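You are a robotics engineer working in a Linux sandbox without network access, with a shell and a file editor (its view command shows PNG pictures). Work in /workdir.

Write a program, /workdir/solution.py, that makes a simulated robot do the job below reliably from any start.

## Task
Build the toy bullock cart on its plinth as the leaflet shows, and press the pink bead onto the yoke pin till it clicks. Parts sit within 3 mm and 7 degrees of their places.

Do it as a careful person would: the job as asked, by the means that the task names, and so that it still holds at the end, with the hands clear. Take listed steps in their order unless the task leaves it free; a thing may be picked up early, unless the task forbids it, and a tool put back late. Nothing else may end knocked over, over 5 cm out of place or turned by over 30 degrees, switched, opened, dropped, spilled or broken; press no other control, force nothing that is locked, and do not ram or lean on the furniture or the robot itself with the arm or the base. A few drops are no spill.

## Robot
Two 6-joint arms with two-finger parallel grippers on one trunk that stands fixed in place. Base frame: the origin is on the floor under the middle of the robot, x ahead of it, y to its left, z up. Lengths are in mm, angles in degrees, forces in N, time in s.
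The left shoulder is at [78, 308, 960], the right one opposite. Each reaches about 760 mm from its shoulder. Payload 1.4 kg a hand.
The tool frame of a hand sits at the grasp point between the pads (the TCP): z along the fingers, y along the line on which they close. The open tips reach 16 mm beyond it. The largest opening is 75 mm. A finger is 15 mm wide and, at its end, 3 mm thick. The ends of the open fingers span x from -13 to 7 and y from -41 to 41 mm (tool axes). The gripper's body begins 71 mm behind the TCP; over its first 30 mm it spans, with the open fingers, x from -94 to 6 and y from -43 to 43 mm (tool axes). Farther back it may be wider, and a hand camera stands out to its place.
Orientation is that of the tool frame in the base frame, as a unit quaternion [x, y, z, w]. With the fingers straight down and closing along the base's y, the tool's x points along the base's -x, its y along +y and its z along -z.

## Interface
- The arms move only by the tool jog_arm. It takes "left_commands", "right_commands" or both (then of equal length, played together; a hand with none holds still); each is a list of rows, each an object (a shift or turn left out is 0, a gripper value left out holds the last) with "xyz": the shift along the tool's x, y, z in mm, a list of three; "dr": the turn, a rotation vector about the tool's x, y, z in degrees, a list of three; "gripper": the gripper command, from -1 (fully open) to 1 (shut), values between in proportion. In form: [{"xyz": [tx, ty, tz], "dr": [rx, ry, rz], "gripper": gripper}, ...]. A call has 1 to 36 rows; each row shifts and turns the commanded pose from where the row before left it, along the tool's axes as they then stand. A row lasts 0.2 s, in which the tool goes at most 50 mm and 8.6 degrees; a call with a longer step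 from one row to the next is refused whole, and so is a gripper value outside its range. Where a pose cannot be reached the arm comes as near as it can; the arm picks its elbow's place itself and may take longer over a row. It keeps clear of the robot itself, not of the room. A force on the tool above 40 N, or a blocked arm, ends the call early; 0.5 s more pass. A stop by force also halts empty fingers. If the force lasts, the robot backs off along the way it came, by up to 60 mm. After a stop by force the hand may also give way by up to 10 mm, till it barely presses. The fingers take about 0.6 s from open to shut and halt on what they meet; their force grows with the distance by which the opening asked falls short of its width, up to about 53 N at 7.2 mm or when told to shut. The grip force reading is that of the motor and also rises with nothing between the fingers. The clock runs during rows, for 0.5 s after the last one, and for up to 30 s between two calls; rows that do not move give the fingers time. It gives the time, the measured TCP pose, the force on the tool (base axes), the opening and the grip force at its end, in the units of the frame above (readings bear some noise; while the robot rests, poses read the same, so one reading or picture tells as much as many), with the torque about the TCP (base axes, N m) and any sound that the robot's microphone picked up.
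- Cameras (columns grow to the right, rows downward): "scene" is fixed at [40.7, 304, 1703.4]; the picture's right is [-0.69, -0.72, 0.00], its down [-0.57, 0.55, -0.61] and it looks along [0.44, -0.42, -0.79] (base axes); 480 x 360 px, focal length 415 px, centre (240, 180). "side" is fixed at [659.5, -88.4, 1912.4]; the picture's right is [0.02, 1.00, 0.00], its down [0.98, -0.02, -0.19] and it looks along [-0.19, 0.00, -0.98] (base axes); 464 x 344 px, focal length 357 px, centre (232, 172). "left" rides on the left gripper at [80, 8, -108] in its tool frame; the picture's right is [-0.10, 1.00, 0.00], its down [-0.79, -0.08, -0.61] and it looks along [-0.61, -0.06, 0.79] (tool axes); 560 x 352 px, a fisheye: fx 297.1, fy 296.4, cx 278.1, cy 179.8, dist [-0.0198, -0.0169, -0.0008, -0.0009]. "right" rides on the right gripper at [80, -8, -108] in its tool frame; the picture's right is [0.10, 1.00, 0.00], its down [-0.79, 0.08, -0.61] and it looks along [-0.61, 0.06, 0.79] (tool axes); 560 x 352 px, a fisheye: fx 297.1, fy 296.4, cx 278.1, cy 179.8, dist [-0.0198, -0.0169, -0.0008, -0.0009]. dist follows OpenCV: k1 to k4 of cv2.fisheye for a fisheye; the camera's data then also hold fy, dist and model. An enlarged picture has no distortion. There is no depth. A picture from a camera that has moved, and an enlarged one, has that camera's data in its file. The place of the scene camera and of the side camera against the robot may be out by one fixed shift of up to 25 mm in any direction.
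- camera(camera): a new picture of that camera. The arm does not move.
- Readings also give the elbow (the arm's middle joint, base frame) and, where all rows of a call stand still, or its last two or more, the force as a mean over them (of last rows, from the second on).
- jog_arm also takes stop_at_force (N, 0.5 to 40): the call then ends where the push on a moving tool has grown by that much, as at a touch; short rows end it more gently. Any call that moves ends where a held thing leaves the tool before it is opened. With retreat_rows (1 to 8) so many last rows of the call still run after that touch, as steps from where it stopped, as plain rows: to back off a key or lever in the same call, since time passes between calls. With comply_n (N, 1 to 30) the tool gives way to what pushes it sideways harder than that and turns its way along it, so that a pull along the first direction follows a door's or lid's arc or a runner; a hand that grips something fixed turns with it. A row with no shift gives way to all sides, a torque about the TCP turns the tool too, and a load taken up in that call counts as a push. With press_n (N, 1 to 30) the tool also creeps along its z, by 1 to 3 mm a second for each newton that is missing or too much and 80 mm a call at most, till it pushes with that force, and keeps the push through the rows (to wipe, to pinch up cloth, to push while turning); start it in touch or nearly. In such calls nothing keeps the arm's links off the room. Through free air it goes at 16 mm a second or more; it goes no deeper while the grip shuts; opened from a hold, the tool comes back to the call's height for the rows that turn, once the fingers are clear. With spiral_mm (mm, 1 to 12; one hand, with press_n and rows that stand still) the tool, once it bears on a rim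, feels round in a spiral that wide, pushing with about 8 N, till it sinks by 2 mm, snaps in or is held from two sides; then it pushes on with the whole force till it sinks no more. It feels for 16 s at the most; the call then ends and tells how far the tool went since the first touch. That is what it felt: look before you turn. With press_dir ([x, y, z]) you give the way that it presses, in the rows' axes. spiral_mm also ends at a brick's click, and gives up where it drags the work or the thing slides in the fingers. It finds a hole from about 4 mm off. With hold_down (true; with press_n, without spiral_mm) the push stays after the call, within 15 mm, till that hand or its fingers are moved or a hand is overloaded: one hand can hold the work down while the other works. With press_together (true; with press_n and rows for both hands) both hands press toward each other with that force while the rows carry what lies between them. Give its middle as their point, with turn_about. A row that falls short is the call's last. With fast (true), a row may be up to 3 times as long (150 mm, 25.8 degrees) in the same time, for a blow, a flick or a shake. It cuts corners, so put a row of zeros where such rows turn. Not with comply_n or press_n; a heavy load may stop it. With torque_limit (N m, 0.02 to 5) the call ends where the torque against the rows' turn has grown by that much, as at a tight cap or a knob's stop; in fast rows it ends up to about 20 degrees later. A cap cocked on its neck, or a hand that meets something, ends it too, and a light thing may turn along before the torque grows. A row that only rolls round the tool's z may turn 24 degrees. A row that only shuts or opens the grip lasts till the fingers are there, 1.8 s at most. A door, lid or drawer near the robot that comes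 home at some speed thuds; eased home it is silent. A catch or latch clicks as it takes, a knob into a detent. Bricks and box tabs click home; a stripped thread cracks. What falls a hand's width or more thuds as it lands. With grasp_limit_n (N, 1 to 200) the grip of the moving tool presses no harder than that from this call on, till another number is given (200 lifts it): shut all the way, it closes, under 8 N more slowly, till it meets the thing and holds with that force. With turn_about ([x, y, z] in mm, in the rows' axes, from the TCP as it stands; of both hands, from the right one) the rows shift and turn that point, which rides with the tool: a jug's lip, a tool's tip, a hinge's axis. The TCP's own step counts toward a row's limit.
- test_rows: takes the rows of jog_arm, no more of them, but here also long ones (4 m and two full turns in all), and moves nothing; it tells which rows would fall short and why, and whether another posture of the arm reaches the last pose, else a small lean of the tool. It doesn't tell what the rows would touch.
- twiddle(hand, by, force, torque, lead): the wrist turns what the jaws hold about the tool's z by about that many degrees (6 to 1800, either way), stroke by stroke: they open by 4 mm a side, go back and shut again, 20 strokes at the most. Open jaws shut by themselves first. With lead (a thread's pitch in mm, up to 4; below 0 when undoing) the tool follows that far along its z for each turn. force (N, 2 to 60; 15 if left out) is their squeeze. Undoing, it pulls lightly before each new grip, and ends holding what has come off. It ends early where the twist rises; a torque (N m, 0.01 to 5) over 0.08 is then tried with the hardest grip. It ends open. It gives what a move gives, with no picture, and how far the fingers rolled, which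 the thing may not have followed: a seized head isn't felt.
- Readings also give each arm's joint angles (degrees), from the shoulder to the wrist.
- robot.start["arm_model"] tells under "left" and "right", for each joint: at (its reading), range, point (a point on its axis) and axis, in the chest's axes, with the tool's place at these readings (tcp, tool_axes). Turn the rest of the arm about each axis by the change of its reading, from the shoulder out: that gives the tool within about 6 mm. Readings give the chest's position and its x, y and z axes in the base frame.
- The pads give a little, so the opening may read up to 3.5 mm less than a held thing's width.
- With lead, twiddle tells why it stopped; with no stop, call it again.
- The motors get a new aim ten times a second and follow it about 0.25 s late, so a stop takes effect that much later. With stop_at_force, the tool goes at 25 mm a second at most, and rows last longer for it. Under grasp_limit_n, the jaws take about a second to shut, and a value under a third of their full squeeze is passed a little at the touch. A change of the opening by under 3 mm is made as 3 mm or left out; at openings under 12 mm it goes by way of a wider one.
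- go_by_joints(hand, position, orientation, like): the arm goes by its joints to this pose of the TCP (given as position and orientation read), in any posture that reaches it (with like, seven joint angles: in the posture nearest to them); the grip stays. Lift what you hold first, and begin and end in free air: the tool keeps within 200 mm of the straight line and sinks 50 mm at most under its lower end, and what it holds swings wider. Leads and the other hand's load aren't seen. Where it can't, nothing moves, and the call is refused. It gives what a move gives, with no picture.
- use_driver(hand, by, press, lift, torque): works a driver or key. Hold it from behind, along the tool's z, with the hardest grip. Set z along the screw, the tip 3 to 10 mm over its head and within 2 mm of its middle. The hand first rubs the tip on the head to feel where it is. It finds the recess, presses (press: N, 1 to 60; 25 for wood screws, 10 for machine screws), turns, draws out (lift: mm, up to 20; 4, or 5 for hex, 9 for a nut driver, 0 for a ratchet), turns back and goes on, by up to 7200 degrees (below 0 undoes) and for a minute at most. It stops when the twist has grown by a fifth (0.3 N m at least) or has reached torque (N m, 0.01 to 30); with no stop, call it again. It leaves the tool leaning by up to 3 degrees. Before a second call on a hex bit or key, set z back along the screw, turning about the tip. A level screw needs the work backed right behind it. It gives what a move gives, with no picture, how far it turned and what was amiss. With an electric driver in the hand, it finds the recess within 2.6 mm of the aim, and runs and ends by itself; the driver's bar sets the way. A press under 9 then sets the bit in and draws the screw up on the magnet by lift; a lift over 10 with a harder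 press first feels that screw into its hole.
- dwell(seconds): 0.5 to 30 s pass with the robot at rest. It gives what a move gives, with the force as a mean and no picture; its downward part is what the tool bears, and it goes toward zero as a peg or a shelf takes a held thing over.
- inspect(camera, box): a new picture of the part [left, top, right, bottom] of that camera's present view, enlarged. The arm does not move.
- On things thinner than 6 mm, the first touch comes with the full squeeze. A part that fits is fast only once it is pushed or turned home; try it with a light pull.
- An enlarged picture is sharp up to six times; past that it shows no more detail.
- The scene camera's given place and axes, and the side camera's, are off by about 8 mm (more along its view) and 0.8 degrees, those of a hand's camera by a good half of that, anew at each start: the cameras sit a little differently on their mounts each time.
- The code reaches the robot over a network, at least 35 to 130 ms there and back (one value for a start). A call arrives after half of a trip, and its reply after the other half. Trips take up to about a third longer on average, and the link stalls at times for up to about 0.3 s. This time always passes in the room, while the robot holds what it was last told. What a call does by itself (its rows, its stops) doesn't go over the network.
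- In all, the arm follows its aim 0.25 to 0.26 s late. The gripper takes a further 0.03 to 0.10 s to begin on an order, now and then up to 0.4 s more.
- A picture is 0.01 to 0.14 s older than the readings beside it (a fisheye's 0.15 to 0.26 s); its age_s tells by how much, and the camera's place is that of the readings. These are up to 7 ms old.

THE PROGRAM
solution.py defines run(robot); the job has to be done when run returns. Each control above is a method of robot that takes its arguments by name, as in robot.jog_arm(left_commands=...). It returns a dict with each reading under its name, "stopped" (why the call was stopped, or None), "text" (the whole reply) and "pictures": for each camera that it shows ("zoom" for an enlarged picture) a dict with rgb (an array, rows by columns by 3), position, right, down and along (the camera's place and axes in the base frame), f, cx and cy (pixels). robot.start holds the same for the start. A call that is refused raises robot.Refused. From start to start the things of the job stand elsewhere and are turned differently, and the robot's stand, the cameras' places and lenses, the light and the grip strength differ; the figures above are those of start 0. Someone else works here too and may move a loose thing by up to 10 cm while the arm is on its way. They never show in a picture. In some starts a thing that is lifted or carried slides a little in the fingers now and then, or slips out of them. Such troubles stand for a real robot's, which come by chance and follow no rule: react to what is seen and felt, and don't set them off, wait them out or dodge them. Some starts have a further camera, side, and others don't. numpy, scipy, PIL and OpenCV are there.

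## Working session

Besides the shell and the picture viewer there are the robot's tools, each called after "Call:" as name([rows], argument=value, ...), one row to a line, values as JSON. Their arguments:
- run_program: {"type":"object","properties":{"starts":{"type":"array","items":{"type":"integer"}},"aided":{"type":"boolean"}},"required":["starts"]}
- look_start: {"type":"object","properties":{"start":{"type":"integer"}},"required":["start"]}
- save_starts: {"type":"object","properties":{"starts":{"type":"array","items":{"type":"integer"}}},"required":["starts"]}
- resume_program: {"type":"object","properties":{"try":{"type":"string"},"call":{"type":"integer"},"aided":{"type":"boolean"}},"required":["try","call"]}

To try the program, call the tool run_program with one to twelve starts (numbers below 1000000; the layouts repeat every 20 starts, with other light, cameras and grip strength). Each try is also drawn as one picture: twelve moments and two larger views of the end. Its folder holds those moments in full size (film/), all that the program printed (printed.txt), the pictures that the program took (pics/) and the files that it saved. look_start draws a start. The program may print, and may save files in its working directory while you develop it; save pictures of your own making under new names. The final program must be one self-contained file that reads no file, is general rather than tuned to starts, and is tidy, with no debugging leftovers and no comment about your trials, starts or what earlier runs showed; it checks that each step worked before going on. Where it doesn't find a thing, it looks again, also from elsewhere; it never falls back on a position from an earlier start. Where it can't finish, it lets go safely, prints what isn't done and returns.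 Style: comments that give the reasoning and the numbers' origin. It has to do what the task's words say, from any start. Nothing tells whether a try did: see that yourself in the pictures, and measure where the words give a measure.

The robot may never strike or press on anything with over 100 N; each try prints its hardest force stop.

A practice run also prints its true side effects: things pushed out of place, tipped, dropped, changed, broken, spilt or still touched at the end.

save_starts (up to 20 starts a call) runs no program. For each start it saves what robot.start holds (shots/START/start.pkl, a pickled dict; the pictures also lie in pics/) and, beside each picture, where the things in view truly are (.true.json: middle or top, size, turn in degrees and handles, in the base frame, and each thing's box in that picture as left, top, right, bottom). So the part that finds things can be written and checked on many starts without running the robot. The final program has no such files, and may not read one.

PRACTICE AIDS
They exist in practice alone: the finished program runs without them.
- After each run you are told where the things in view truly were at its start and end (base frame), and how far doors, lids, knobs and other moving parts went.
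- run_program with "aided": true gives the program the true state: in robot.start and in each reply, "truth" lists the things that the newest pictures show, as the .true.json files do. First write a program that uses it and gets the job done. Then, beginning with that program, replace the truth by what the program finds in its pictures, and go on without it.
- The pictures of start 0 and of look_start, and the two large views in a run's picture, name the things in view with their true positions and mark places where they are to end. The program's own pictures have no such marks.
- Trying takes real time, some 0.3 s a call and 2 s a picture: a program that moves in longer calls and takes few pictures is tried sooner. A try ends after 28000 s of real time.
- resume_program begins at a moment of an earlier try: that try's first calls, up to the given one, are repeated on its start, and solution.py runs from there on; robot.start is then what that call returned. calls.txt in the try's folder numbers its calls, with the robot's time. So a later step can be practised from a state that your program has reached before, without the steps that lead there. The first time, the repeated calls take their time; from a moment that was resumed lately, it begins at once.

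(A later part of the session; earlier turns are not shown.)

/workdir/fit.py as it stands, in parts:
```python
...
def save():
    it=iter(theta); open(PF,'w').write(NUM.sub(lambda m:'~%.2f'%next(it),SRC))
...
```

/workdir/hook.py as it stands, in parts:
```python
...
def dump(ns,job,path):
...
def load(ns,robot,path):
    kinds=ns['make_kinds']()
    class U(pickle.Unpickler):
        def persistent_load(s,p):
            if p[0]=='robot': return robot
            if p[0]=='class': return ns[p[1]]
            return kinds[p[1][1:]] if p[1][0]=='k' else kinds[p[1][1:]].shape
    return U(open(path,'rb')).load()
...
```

View /workdir/v/t.png

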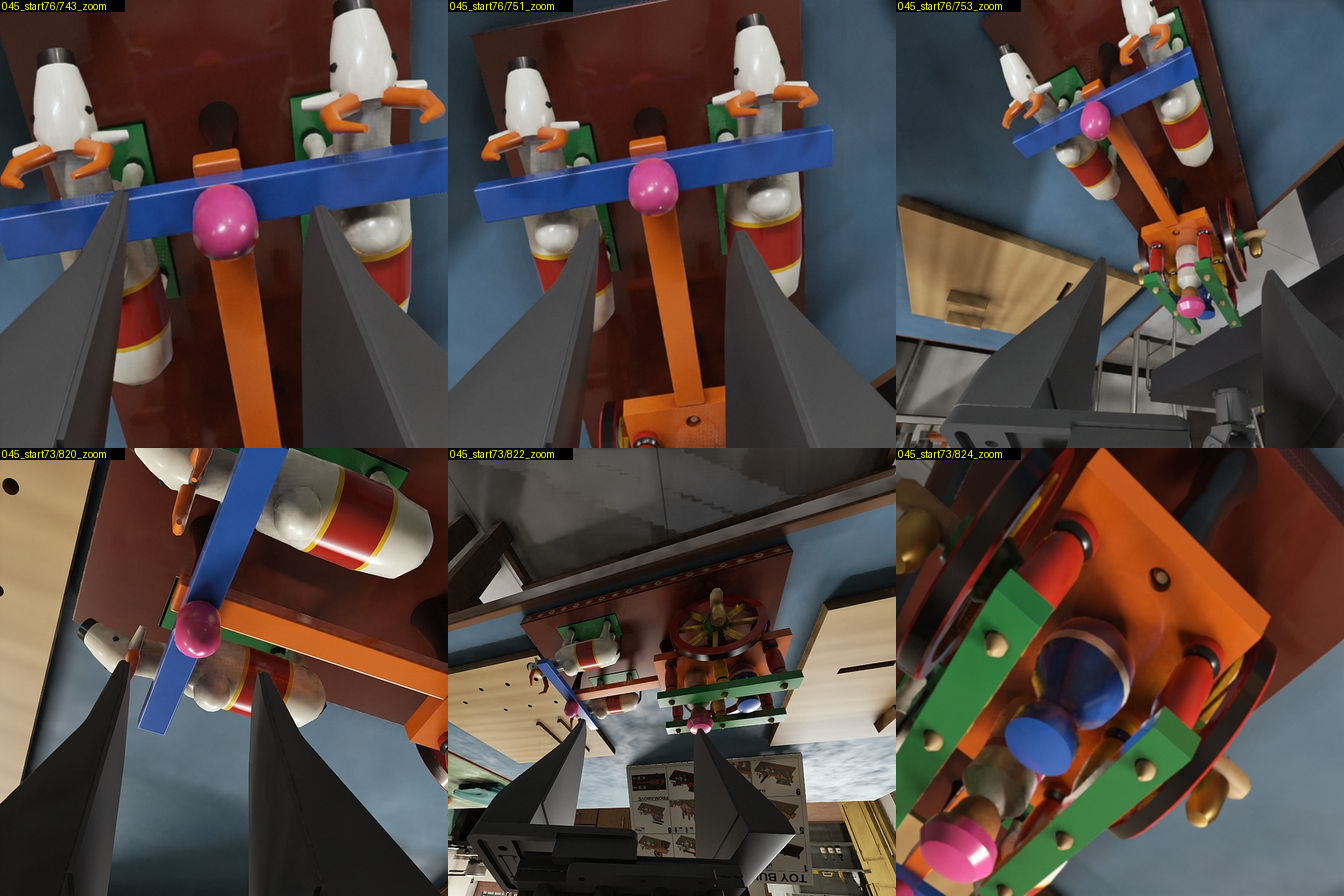

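Call:
run_program(starts=[101,89])

```text
start 101: the program ran to its end; ended at 2675 s after 1555 calls; force stops 0; side effects: none; picture: runs/046_start101/film.png
truly, at the start (base frame, mm): cart plinth middle [547.0, -51.0, 777.0], turned -168.0 degrees; brass linchpin middle [442.0, 192.0, 761.0], turned -16.0 degrees; cart side rail middle [550.0, -269.0, 768.0], turned -85.0 degrees; cart wheel middle [492.0, 226.0, 785.0], turned -86.0 degrees; cart wheel middle [484.0, 351.0, 785.0], turned -86.0 degrees; brass linchpin middle [537.0, 113.0, 755.0], turned -44.0 degrees; cart side rail middle [595.0, -265.0, 768.0], turned -85.0 degrees; red cart stake middle [446.0, -286.0, 777.0], turned 95.0 degrees; wooden bullock middle [702.0, -401.0, 798.0], turned -39.0 degrees; yellow cart stake middle [442.0, -236.0, 777.0], turned 95.0 degrees; red cart stake middle [450.0, -336.0, 777.0], turned 95.0 degrees; red cart stake middle [491.0, -232.0, 777.0], turned 95.0 degrees; cart bed middle [603.0, 296.0, 782.0], turned -86.0 degrees; yellow cart stake middle [500.0, -331.0, 777.0], turned 95.0 degrees; red cart stake middle [496.0, -282.0, 777.0], turned 95.0 degrees; toy milk churn middle [349.0, -358.0, 752.0], turned 55.0 degrees
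truly, at the end (base frame, mm): cart plinth middle [437.0, -36.0, 777.0], turned -102.0 degrees; brass linchpin middle [510.0, 21.0, 808.0], turned -134.0 degrees; cart side rail middle [474.0, 29.0, 860.0], turned 78.0 degrees; cart wheel middle [492.0, 25.0, 798.0], turned 78.0 degrees; cart wheel middle [412.0, 43.0, 798.0], turned -102.0 degrees; brass linchpin middle [394.0, 45.0, 808.0], turned -52.0 degrees; cart side rail middle [430.0, 39.0, 860.0], turned 78.0 degrees; red cart stake middle [421.0, -4.0, 837.0], turned 168.0 degrees; wooden bullock middle [457.0, -121.0, 792.0], turned -102.0 degrees; yellow cart stake middle [430.0, 39.0, 837.0], turned -27.0 degrees; red cart stake middle [440.0, 82.0, 837.0], turned 48.0 degrees; red cart stake middle [465.0, -14.0, 837.0], turned 107.0 degrees; cart bed middle [440.0, -22.0, 812.0], turned -102.0 degrees; yellow cart stake middle [474.0, 29.0, 837.0], turned 134.0 degrees; red cart stake middle [483.0, 72.0, 837.0], turned 47.0 degrees; toy milk churn middle [457.0, 55.0, 835.0], turned -32.0 degrees
A bullock is in its place.
A bullock is in its place.
A bed is in its place.
A wheel is in its place.
A wheel is in its place.
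Trying the linchpin again, because the linchpin sticks in the tray.
Trying the linchpin again, because the linchpin is nowhere to be seen.
A linchpin is in its place.
Trying the linchpin again, because the linchpin is nowhere to be seen.
Trying the linchpin again, because the linchpin sticks in the tray.
Trying the linchpin again, because the linchpin sticks in the tray.
Trying the linchpin again, because the fingers closed to 0 mm on the linchpin, not to 12 mm.
A linchpin is in its place.
A driver is in its place.
A churn is in its place.
A yellow stake is in its place.
Trying the yellow stake again, because the wheel seems to have left its place.
A yellow stake is in its place.
Trying the yellow stake again, because the wheel seems to have left its place.
A red stake is in its place.
Trying the red stake again, because the wheel seems to have left its place.
A red stake is in its place.
A red stake is in its place.
A red stake is in its place.
A rail is in its place.
Trying the rail again, because the right arm does not reach.
A rail is in its place.
A yoke is in its place.
A bead is in its place.
The cart is built, and the bead has clicked.

start 89: the program ran to its end; ended at 3731 s after 1730 calls; force stops 0; side effects: none; picture: runs/046_start89/film.png
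truly, at the start (base frame, mm): cart plinth middle [455.0, 44.0, 777.0], turned -89.0 degrees; brass linchpin middle [481.0, 214.0, 755.0], turned 8.0 degrees; cart side rail middle [448.0, -193.0, 768.0], turned -86.0 degrees; cart wheel middle [395.0, 306.0, 785.0], turned -90.0 degrees; cart wheel middle [395.0, 431.0, 785.0], turned -90.0 degrees; brass linchpin middle [462.0, 517.0, 755.0], turned -62.0 degrees; cart side rail middle [493.0, -190.0, 768.0], turned -86.0 degrees; red cart stake middle [344.0, -208.0, 777.0], turned 94.0 degrees; wooden bullock middle [555.0, -337.0, 798.0], turned 28.0 degrees; yellow cart stake middle [340.0, -159.0, 777.0], turned 94.0 degrees; red cart stake middle [347.0, -258.0, 777.0], turned 94.0 degrees; red cart stake middle [390.0, -155.0, 777.0], turned 94.0 degrees; cart bed middle [510.0, 368.0, 782.0], turned -90.0 degrees; yellow cart stake middle [397.0, -255.0, 777.0], turned 94.0 degrees; red cart stake middle [393.0, -205.0, 777.0], turned 94.0 degrees; toy milk churn middle [251.0, -246.0, 753.0], turned -82.0 degrees
truly, at the end (base frame, mm): cart plinth middle [383.0, 23.0, 777.0], turned -28.0 degrees; brass linchpin middle [298.0, -8.0, 805.0], turned -2.0 degrees; cart side rail middle [311.0, 20.0, 861.0], turned -18.0 degrees; cart wheel middle [329.0, 89.0, 808.0], turned -17.0 degrees; cart wheel middle [302.0, 8.0, 798.0], turned 163.0 degrees; brass linchpin middle [336.0, 104.0, 819.0], turned 86.0 degrees; cart side rail middle [324.0, 63.0, 866.0], turned 162.0 degrees; red cart stake middle [352.0, 10.0, 836.0], turned 147.0 degrees; wooden bullock middle [470.0, 20.0, 792.0], turned -28.0 degrees; yellow cart stake middle [310.0, 23.0, 839.0], turned 177.0 degrees; red cart stake middle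 [268.0, 37.0, 841.0], turned 147.0 degrees; red cart stake middle [282.0, 79.0, 847.0], turned -154.0 degrees; cart bed middle [370.0, 30.0, 813.0], turned -18.0 degrees; yellow cart stake middle [324.0, 66.0, 844.0], turned 115.0 degrees; red cart stake middle [365.0, 52.0, 841.0], turned 148.0 degrees; toy milk churn middle [296.0, 52.0, 840.0], turned 147.0 degrees
Trying the bullock again, because the bullock is not between the fingers.
A bullock is in its place.
A bullock is in its place.
A bed is in its place.
A wheel is in its place.
A wheel is in its place.
A linchpin is in its place.
A linchpin is in its place.
A driver is in its place.
A churn is in its place.
A yellow stake is in its place.
A yellow stake is in its place.
A red stake is in its place.
A red stake is in its place.
A red stake is in its place.
A red stake is in its place.
A rail is in its place.
A rail is in its place.
A yoke is in its place.
Trying the bead again, because the fingers closed to 0 mm on the bead, not to 22 mm.
Trying the bead again, because the fingers closed to 0 mm on the bead, not to 19 mm.
Trying the bead again, because the fingers closed to 0 mm on the bead, not to 22 mm.
Trying the bead again, because the fingers closed to 0 mm on the bead, not to 22 mm.
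Trying the bead again, because the bead is not between the fingers.
Trying the yellow stake again, because the yellow stake does not go home.
Trying the yellow stake again, because there is no room for the hand as the yellow stake sits in it.
Trying the yellow stake again, because the left arm does not reach.
Trying the yellow stake again, because the yellow stake got no nearer to its place.
Trying the yellow stake again, because the yellow stake got no nearer to its place.
Trying the yellow stake again, because the fingers closed to 0 mm on the yellow stake, not to 29 mm.
A yellow stake is in its place.
Trying the yellow stake again, because the bed seems to have left its place.
A red stake is in its place.
Trying the red stake again, because the bed seems to have left its place.
A red stake is in its place.
Trying the red stake again, because the bullock seems to have left its place.
Trying the rail again, because the rail does not go home.
A rail is in its place.
Trying the rail again, because the bed seems to have left its place.
A bullock is in its place.
Trying the bullock again, because the bullock seems to have left its place.
Trying the rail again, because the rail does not go home.
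Trying the rail again, because there is no way to take the rail to its place.
Trying the rail again, because there is no way to take the rail to its place.
A rail is in its place.
Trying the rail again, because the bed seems to have left its place.
Trying the bead again, because the bed is not where it should be.
Gave up, because the bead does not click. Not done: bead.
```

```bash
cd /workdir && md5sum solution.py tidy_045.py && for r in 045_start76 045_start73 046_start101 046_start89; do echo $r $(grep -c inspect runs/$r/calls.txt) $(grep -c jog_arm runs/$r/calls.txt) $(wc -l < runs/$r/calls.txt); ls -l --time-style=full-iso runs/$r/film.png runs/$r/solution.py | cut -c30-; ls -l --time-style=full-iso runs/$r/pics | sed -n '2p;$p' | cut -c30-; done; ls runs/046_start89/film; head -c 600 runs/046_start89/printed.txt
```

```text
ed231cbd83c99489400a9f68fd36ecfc  solution.py
ed231cbd83c99489400a9f68fd36ecfc  tidy_045.py
045_start76 250 454 704
745 1970-01-01 00:00:00.000000000 +0000 runs/045_start76/film.png
873 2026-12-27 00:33:58.134631274 +0000 runs/045_start76/solution.py
77 1970-01-01 00:00:00.000000000 +0000 000_left.json
53 1970-01-01 00:00:00.000000000 +0000 753_zoom.png
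045_start73 276 496 772
626 1970-01-01 00:00:00.000000000 +0000 runs/045_start73/film.png
873 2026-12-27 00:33:58.306756735 +0000 runs/045_start73/solution.py
74 1970-01-01 00:00:00.000000000 +0000 000_left.json
66 1970-01-01 00:00:00.000000000 +0000 824_zoom.png
046_start101 615 940 1555
542 1970-01-01 00:00:00.000000000 +0000 runs/046_start101/film.png
873 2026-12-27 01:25:43.975373283 +0000 runs/046_start101/solution.py
77 1970-01-01 00:00:00.000000000 +0000 000_left.json
36 1970-01-01 00:00:00.000000000 +0000 998_zoom.png
046_start89 645 1083 1730
339 1970-01-01 00:00:00.000000000 +0000 runs/046_start89/film.png
873 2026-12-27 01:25:43.453855054 +0000 runs/046_start89/solution.py
74 1970-01-01 00:00:00.000000000 +0000 000_left.json
64 1970-01-01 00:00:00.000000000 +0000 999_zoom.png
00_0s.png
01_67s.png
02_189s.png
03_307s.png
04_589s.png
05_906s.png
06_1240s.png
07_1537s.png
08_2111s.png
09_2613s.png
10_3410s.png
11_3731s.png
Trying the bullock again, because the bullock is not between the fingers.
A bullock is in its place.
A bullock is in its place.
A bed is in its place.
A wheel is in its place.
A wheel is in its place.
A linchpin is in its place.
A linchpin is in its place.
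A driver is in its place.
A churn is in its place.
A yellow stake is in its place.
A yellow stake is in its place.
A red stake is in its place.
A red stake is in its place.
A red stake is in its place.
A red stake is in its place.
A rail is in its place.
A rail is in its place.
A yoke is in its place.
Trying the bead again, because the finge
```

View /workdir/runs/046_start89/film.png

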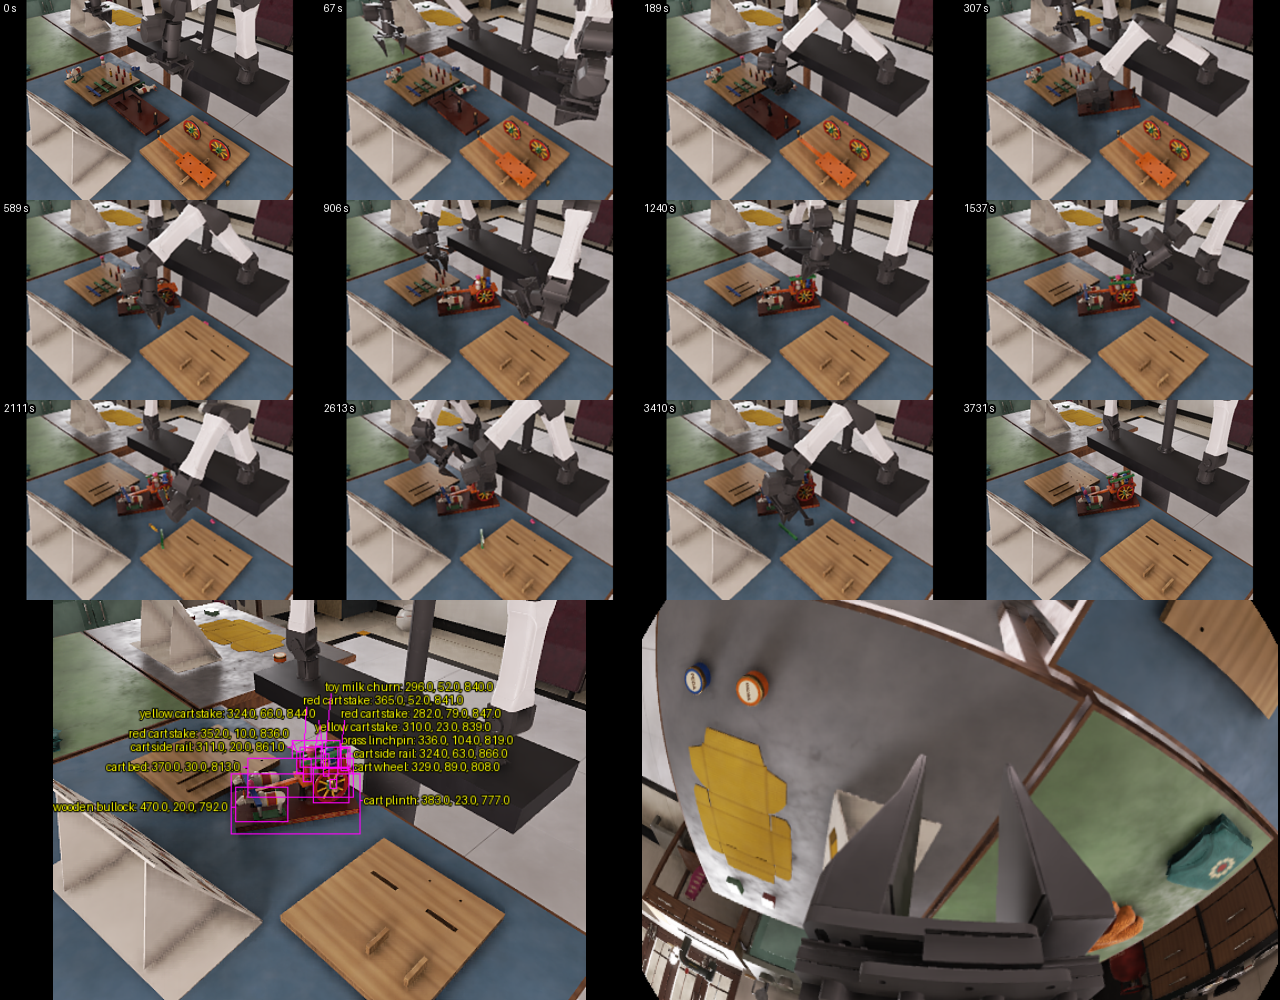

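```bash
cd /workdir && python - <<'E'
import glob,re,os
R='runs/046_start89'
calls=[l.split() for l in open(R+'/calls.txt')]
ins=[(int(c[0]),float(c[1])) for c in calls if c[-1]=='inspect']
pics=sorted(glob.glob(R+'/pics/*_zoom.png'),key=lambda p:int(os.path.basename(p).split('_')[0]))
print(len(ins),len(pics))
from PIL import Image,ImageDraw
sel=[(c,t,p) for (c,t),p in zip(ins,pics) if 1250<t<1750]
print(len(sel))
import pickle; pickle.dump(list(zip(ins,pics)),open('/tmp/p89.pkl','wb'))
S=190; cols=10
out=Image.new('RGB',(S*cols,S*((len(sel)+cols-1)//cols)))
for k,(c,t,p) in enumerate(sel):
    im=Image.open(p).convert('RGB').resize((S,S)); ImageDraw.Draw(im).text((2,2),f'{c} {t:.0f}',fill='yellow'); out.paste(im,(S*(k%cols),S*(k//cols)))
out.save('v/t.png'); print(out.size)
E
```

```text
645 645
74
(1900, 1520)
```

View /workdir/v/t.png

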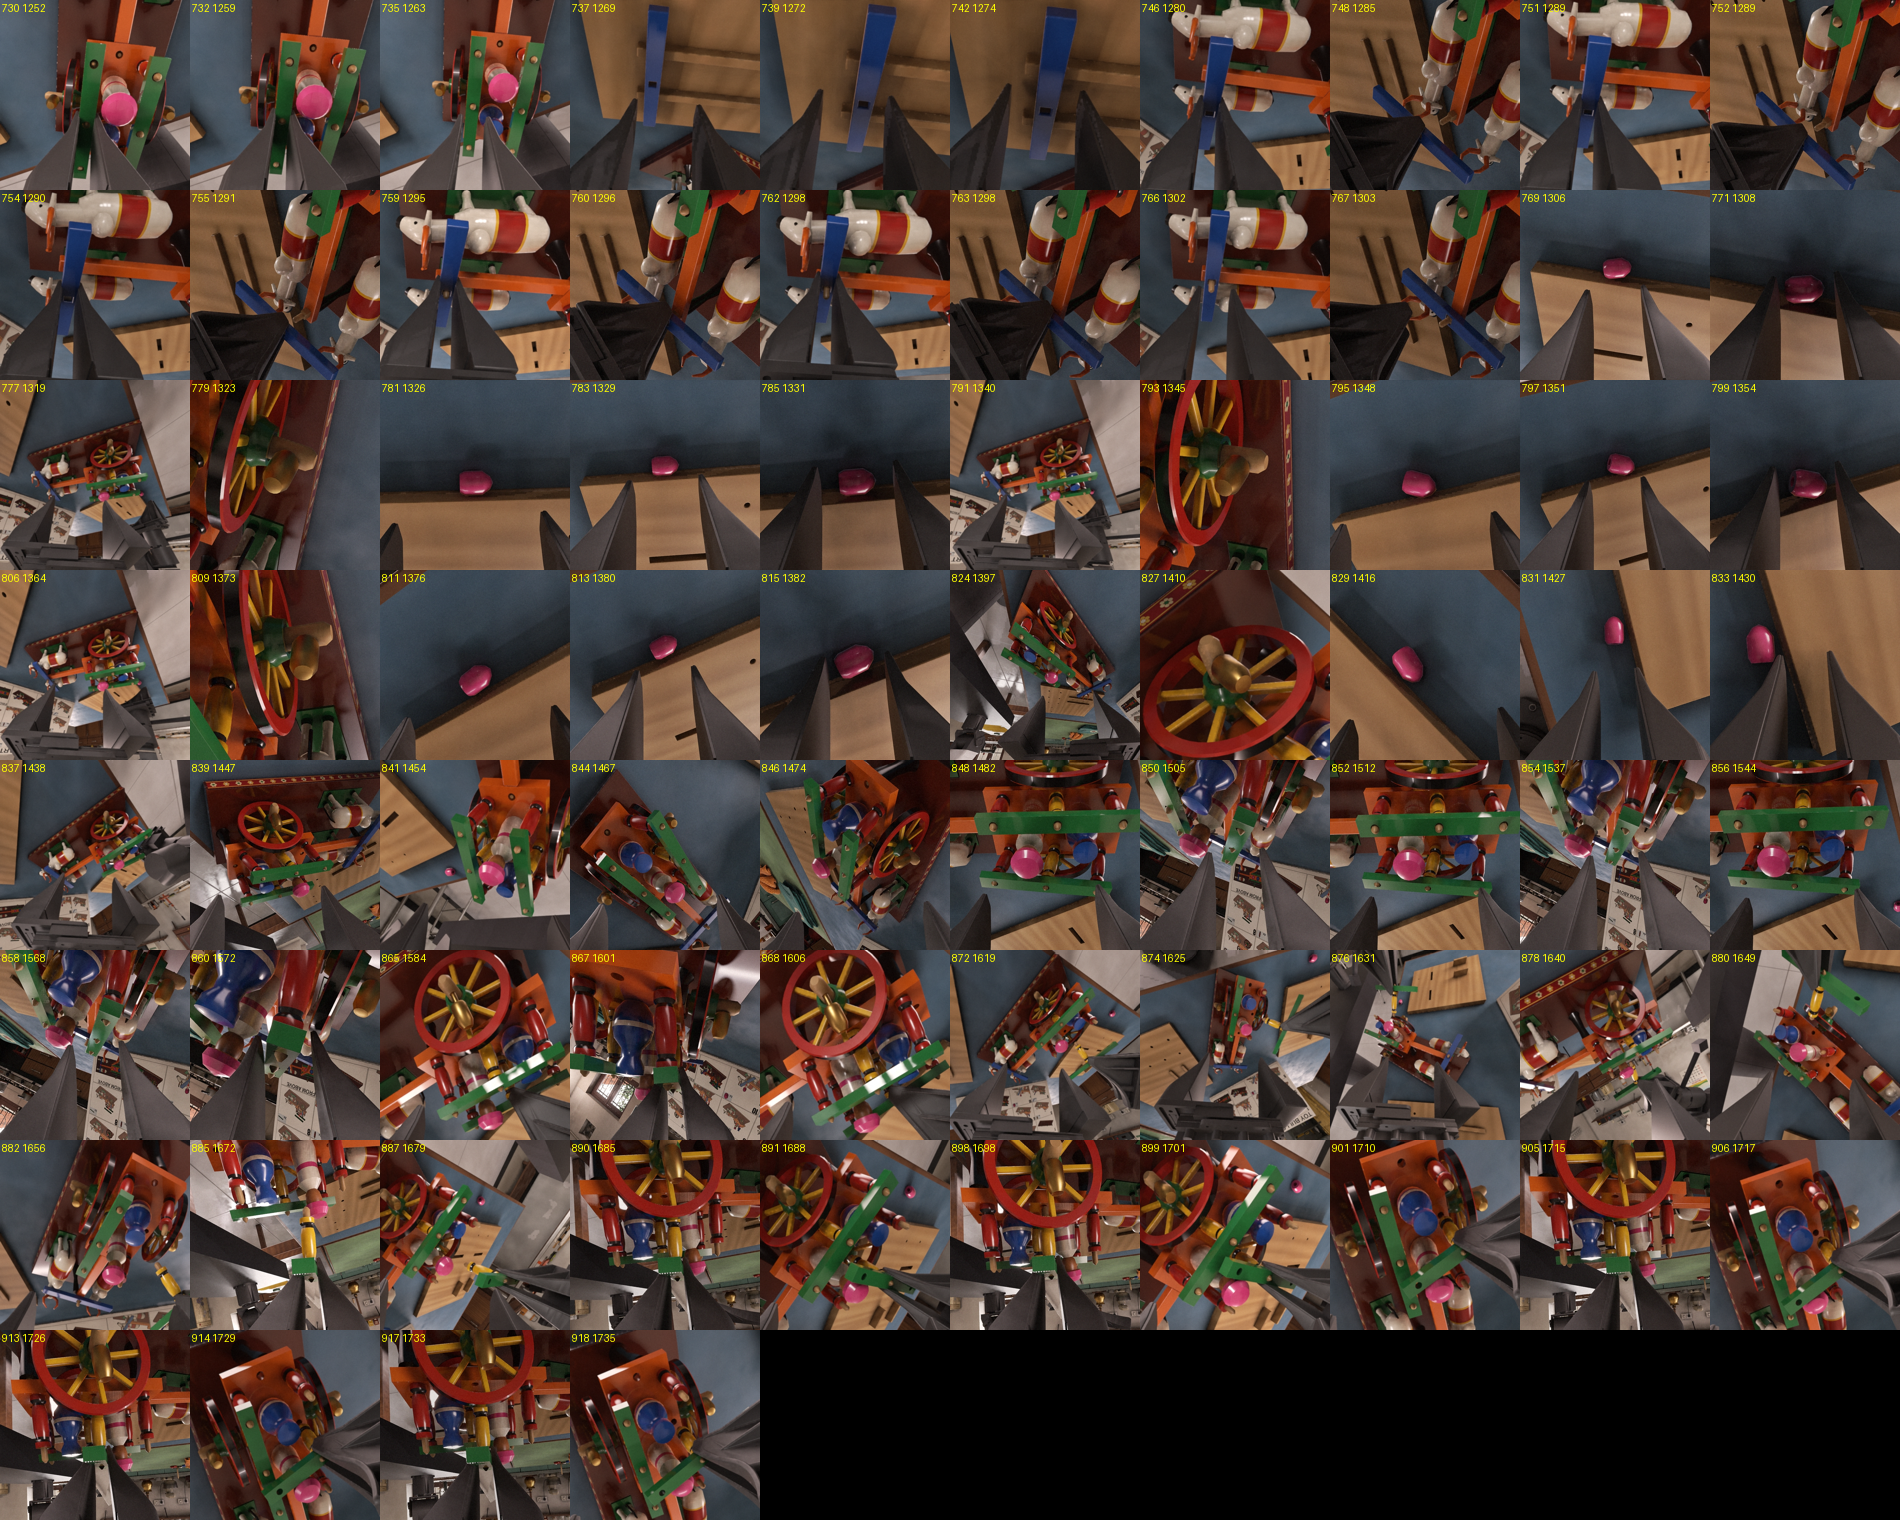

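```bash
cd /workdir && python - <<'E'
import pickle
from PIL import Image,ImageDraw
P={c:(t,p) for (c,t),p in pickle.load(open('/tmp/p89.pkl','rb'))}
sel=[824,827,831,833,837,839,841,844,846,848,850,852]
S=400; cols=4
out=Image.new('RGB',(S*cols,S*3))
for k,c in enumerate(sel):
    t,p=P[c]; im=Image.open(p).convert('RGB').resize((S,S)); ImageDraw.Draw(im).text((2,2),f'{c} {t:.0f}',fill='yellow'); out.paste(im,(S*(k%cols),S*(k//cols)))
out.save('v/t.png')
E
grep -h "pick bead\|grasp error\|width\|TROUBLE" runs/044_start109/log.txt runs/044_start129/log.txt | cut -c1-220; cat picks.py | cut -c1-260
```

```text
[22 68/78] pick bead left cost 17.4 direct w 21.7 at [289. 292. 760.] z [ 0.07  0.11 -0.99] grasp [11. -8. 12.] q [ -4.  22. 136.  21.   6.  -5.]
[31 81/90]   grasp error [1.1 0.7 0.9] [-0.  -0.5 -0.6]
[32 83/91]   width 19.9
[49 113/125]   grasp error [-1.6 -0.  -0.7] [-0.9  1.2 -1.2]
[50 114/126]   width 25.6
[26 68/82] pick bead left cost 14.9 direct w 21.9 at [306. 289. 763.] z [ 0.08  0.13 -0.99] grasp [13. -1. 10.] q [ -8.  22. 134.  22.   7.  -5.]
[32 78/92]   grasp error [-0.2 -0.1  1.6] [ 0.2 -0.3 -2.6]
[33 79/93]   width 19.8
[36 84/98] TROUBLE the bead slipped out of the left hand
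[38 88/106] pick bead left cost 2.6 direct w 15.1 at [349. 263. 778.] z [ 0.11 -0.08 -0.99] grasp [ 1. -1. 21.] q [-14.  20. 131.  25.  -3.  62.]
[43 100/116]   grasp error [ 1.   0.8 -0.7] [ 0.6  0.3 -0.6]
[44 101/117]   width 13.7
[57 128/148]   grasp error [ 0.7  0.3 -0.2] [-1.1  1.8  0.5]
[58 129/149]   width 25.8
"""how easy the loose parts of each layout are to take"""
import sys,time; sys.path.insert(0,'/workdir')
from dry import *
def table(job,p,spare,mk):
    r=Route(job.world,job.hands,p,[],spare,mk); st=Station(None,p.pose(),0 if p.parent is None else 12)
    t=np.where(p.kind.alike,r.table(st,True),np.inf)
    if t.min()==np.inf: return np.inf,np.inf,0
    h,g,c=np.unravel_index(t.argmin(),t.shape); tool=p.pose()@r.grasps.tools[g,c]
    return t.min(),r.room.crowding(tool[None],r.opening(r.grasps.widths[g][None]),st.lift())[0],angle_between(tool[:3,2],-Z)/DEG
if __name__=='__main__':
  for start in map(int,sys.argv[1:]):
    job=Dry(start); W=job.world; line=[]
    for name in ('bullock','linchpin','driver','churn','bead'):
        if name=='linchpin':
            for t in W.racked[:3]: W.hide(t)
        if name=='bead':
            for t in W.racked: W.hide(t)
        for p in W.named(name):
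            a=table(job,p,14,False)
            if a[0]>6 or a[1]>2:
                home=p.local; res=[]
                for d in ((0,0),(2,0),(-3,0),(0,2),(0,-2)):
                    p.local=shift(*d,0)@home
                    res.append('/'.join('%.0f(%.0f)'%table(job,p,*o)[:2] for o in ((14,False),(8,False),(9,True))[:2+(len(p.kind.makeshifts)>0)]))
                p.local=home
                line.append('  %s at %s ax %s: %s'%(name,p.middle().round(),p.pose()[:3,2].round(1),'  '.join(res)))
            W.hide(p)
    print(start,*line,sep='\n',flush=True)
```

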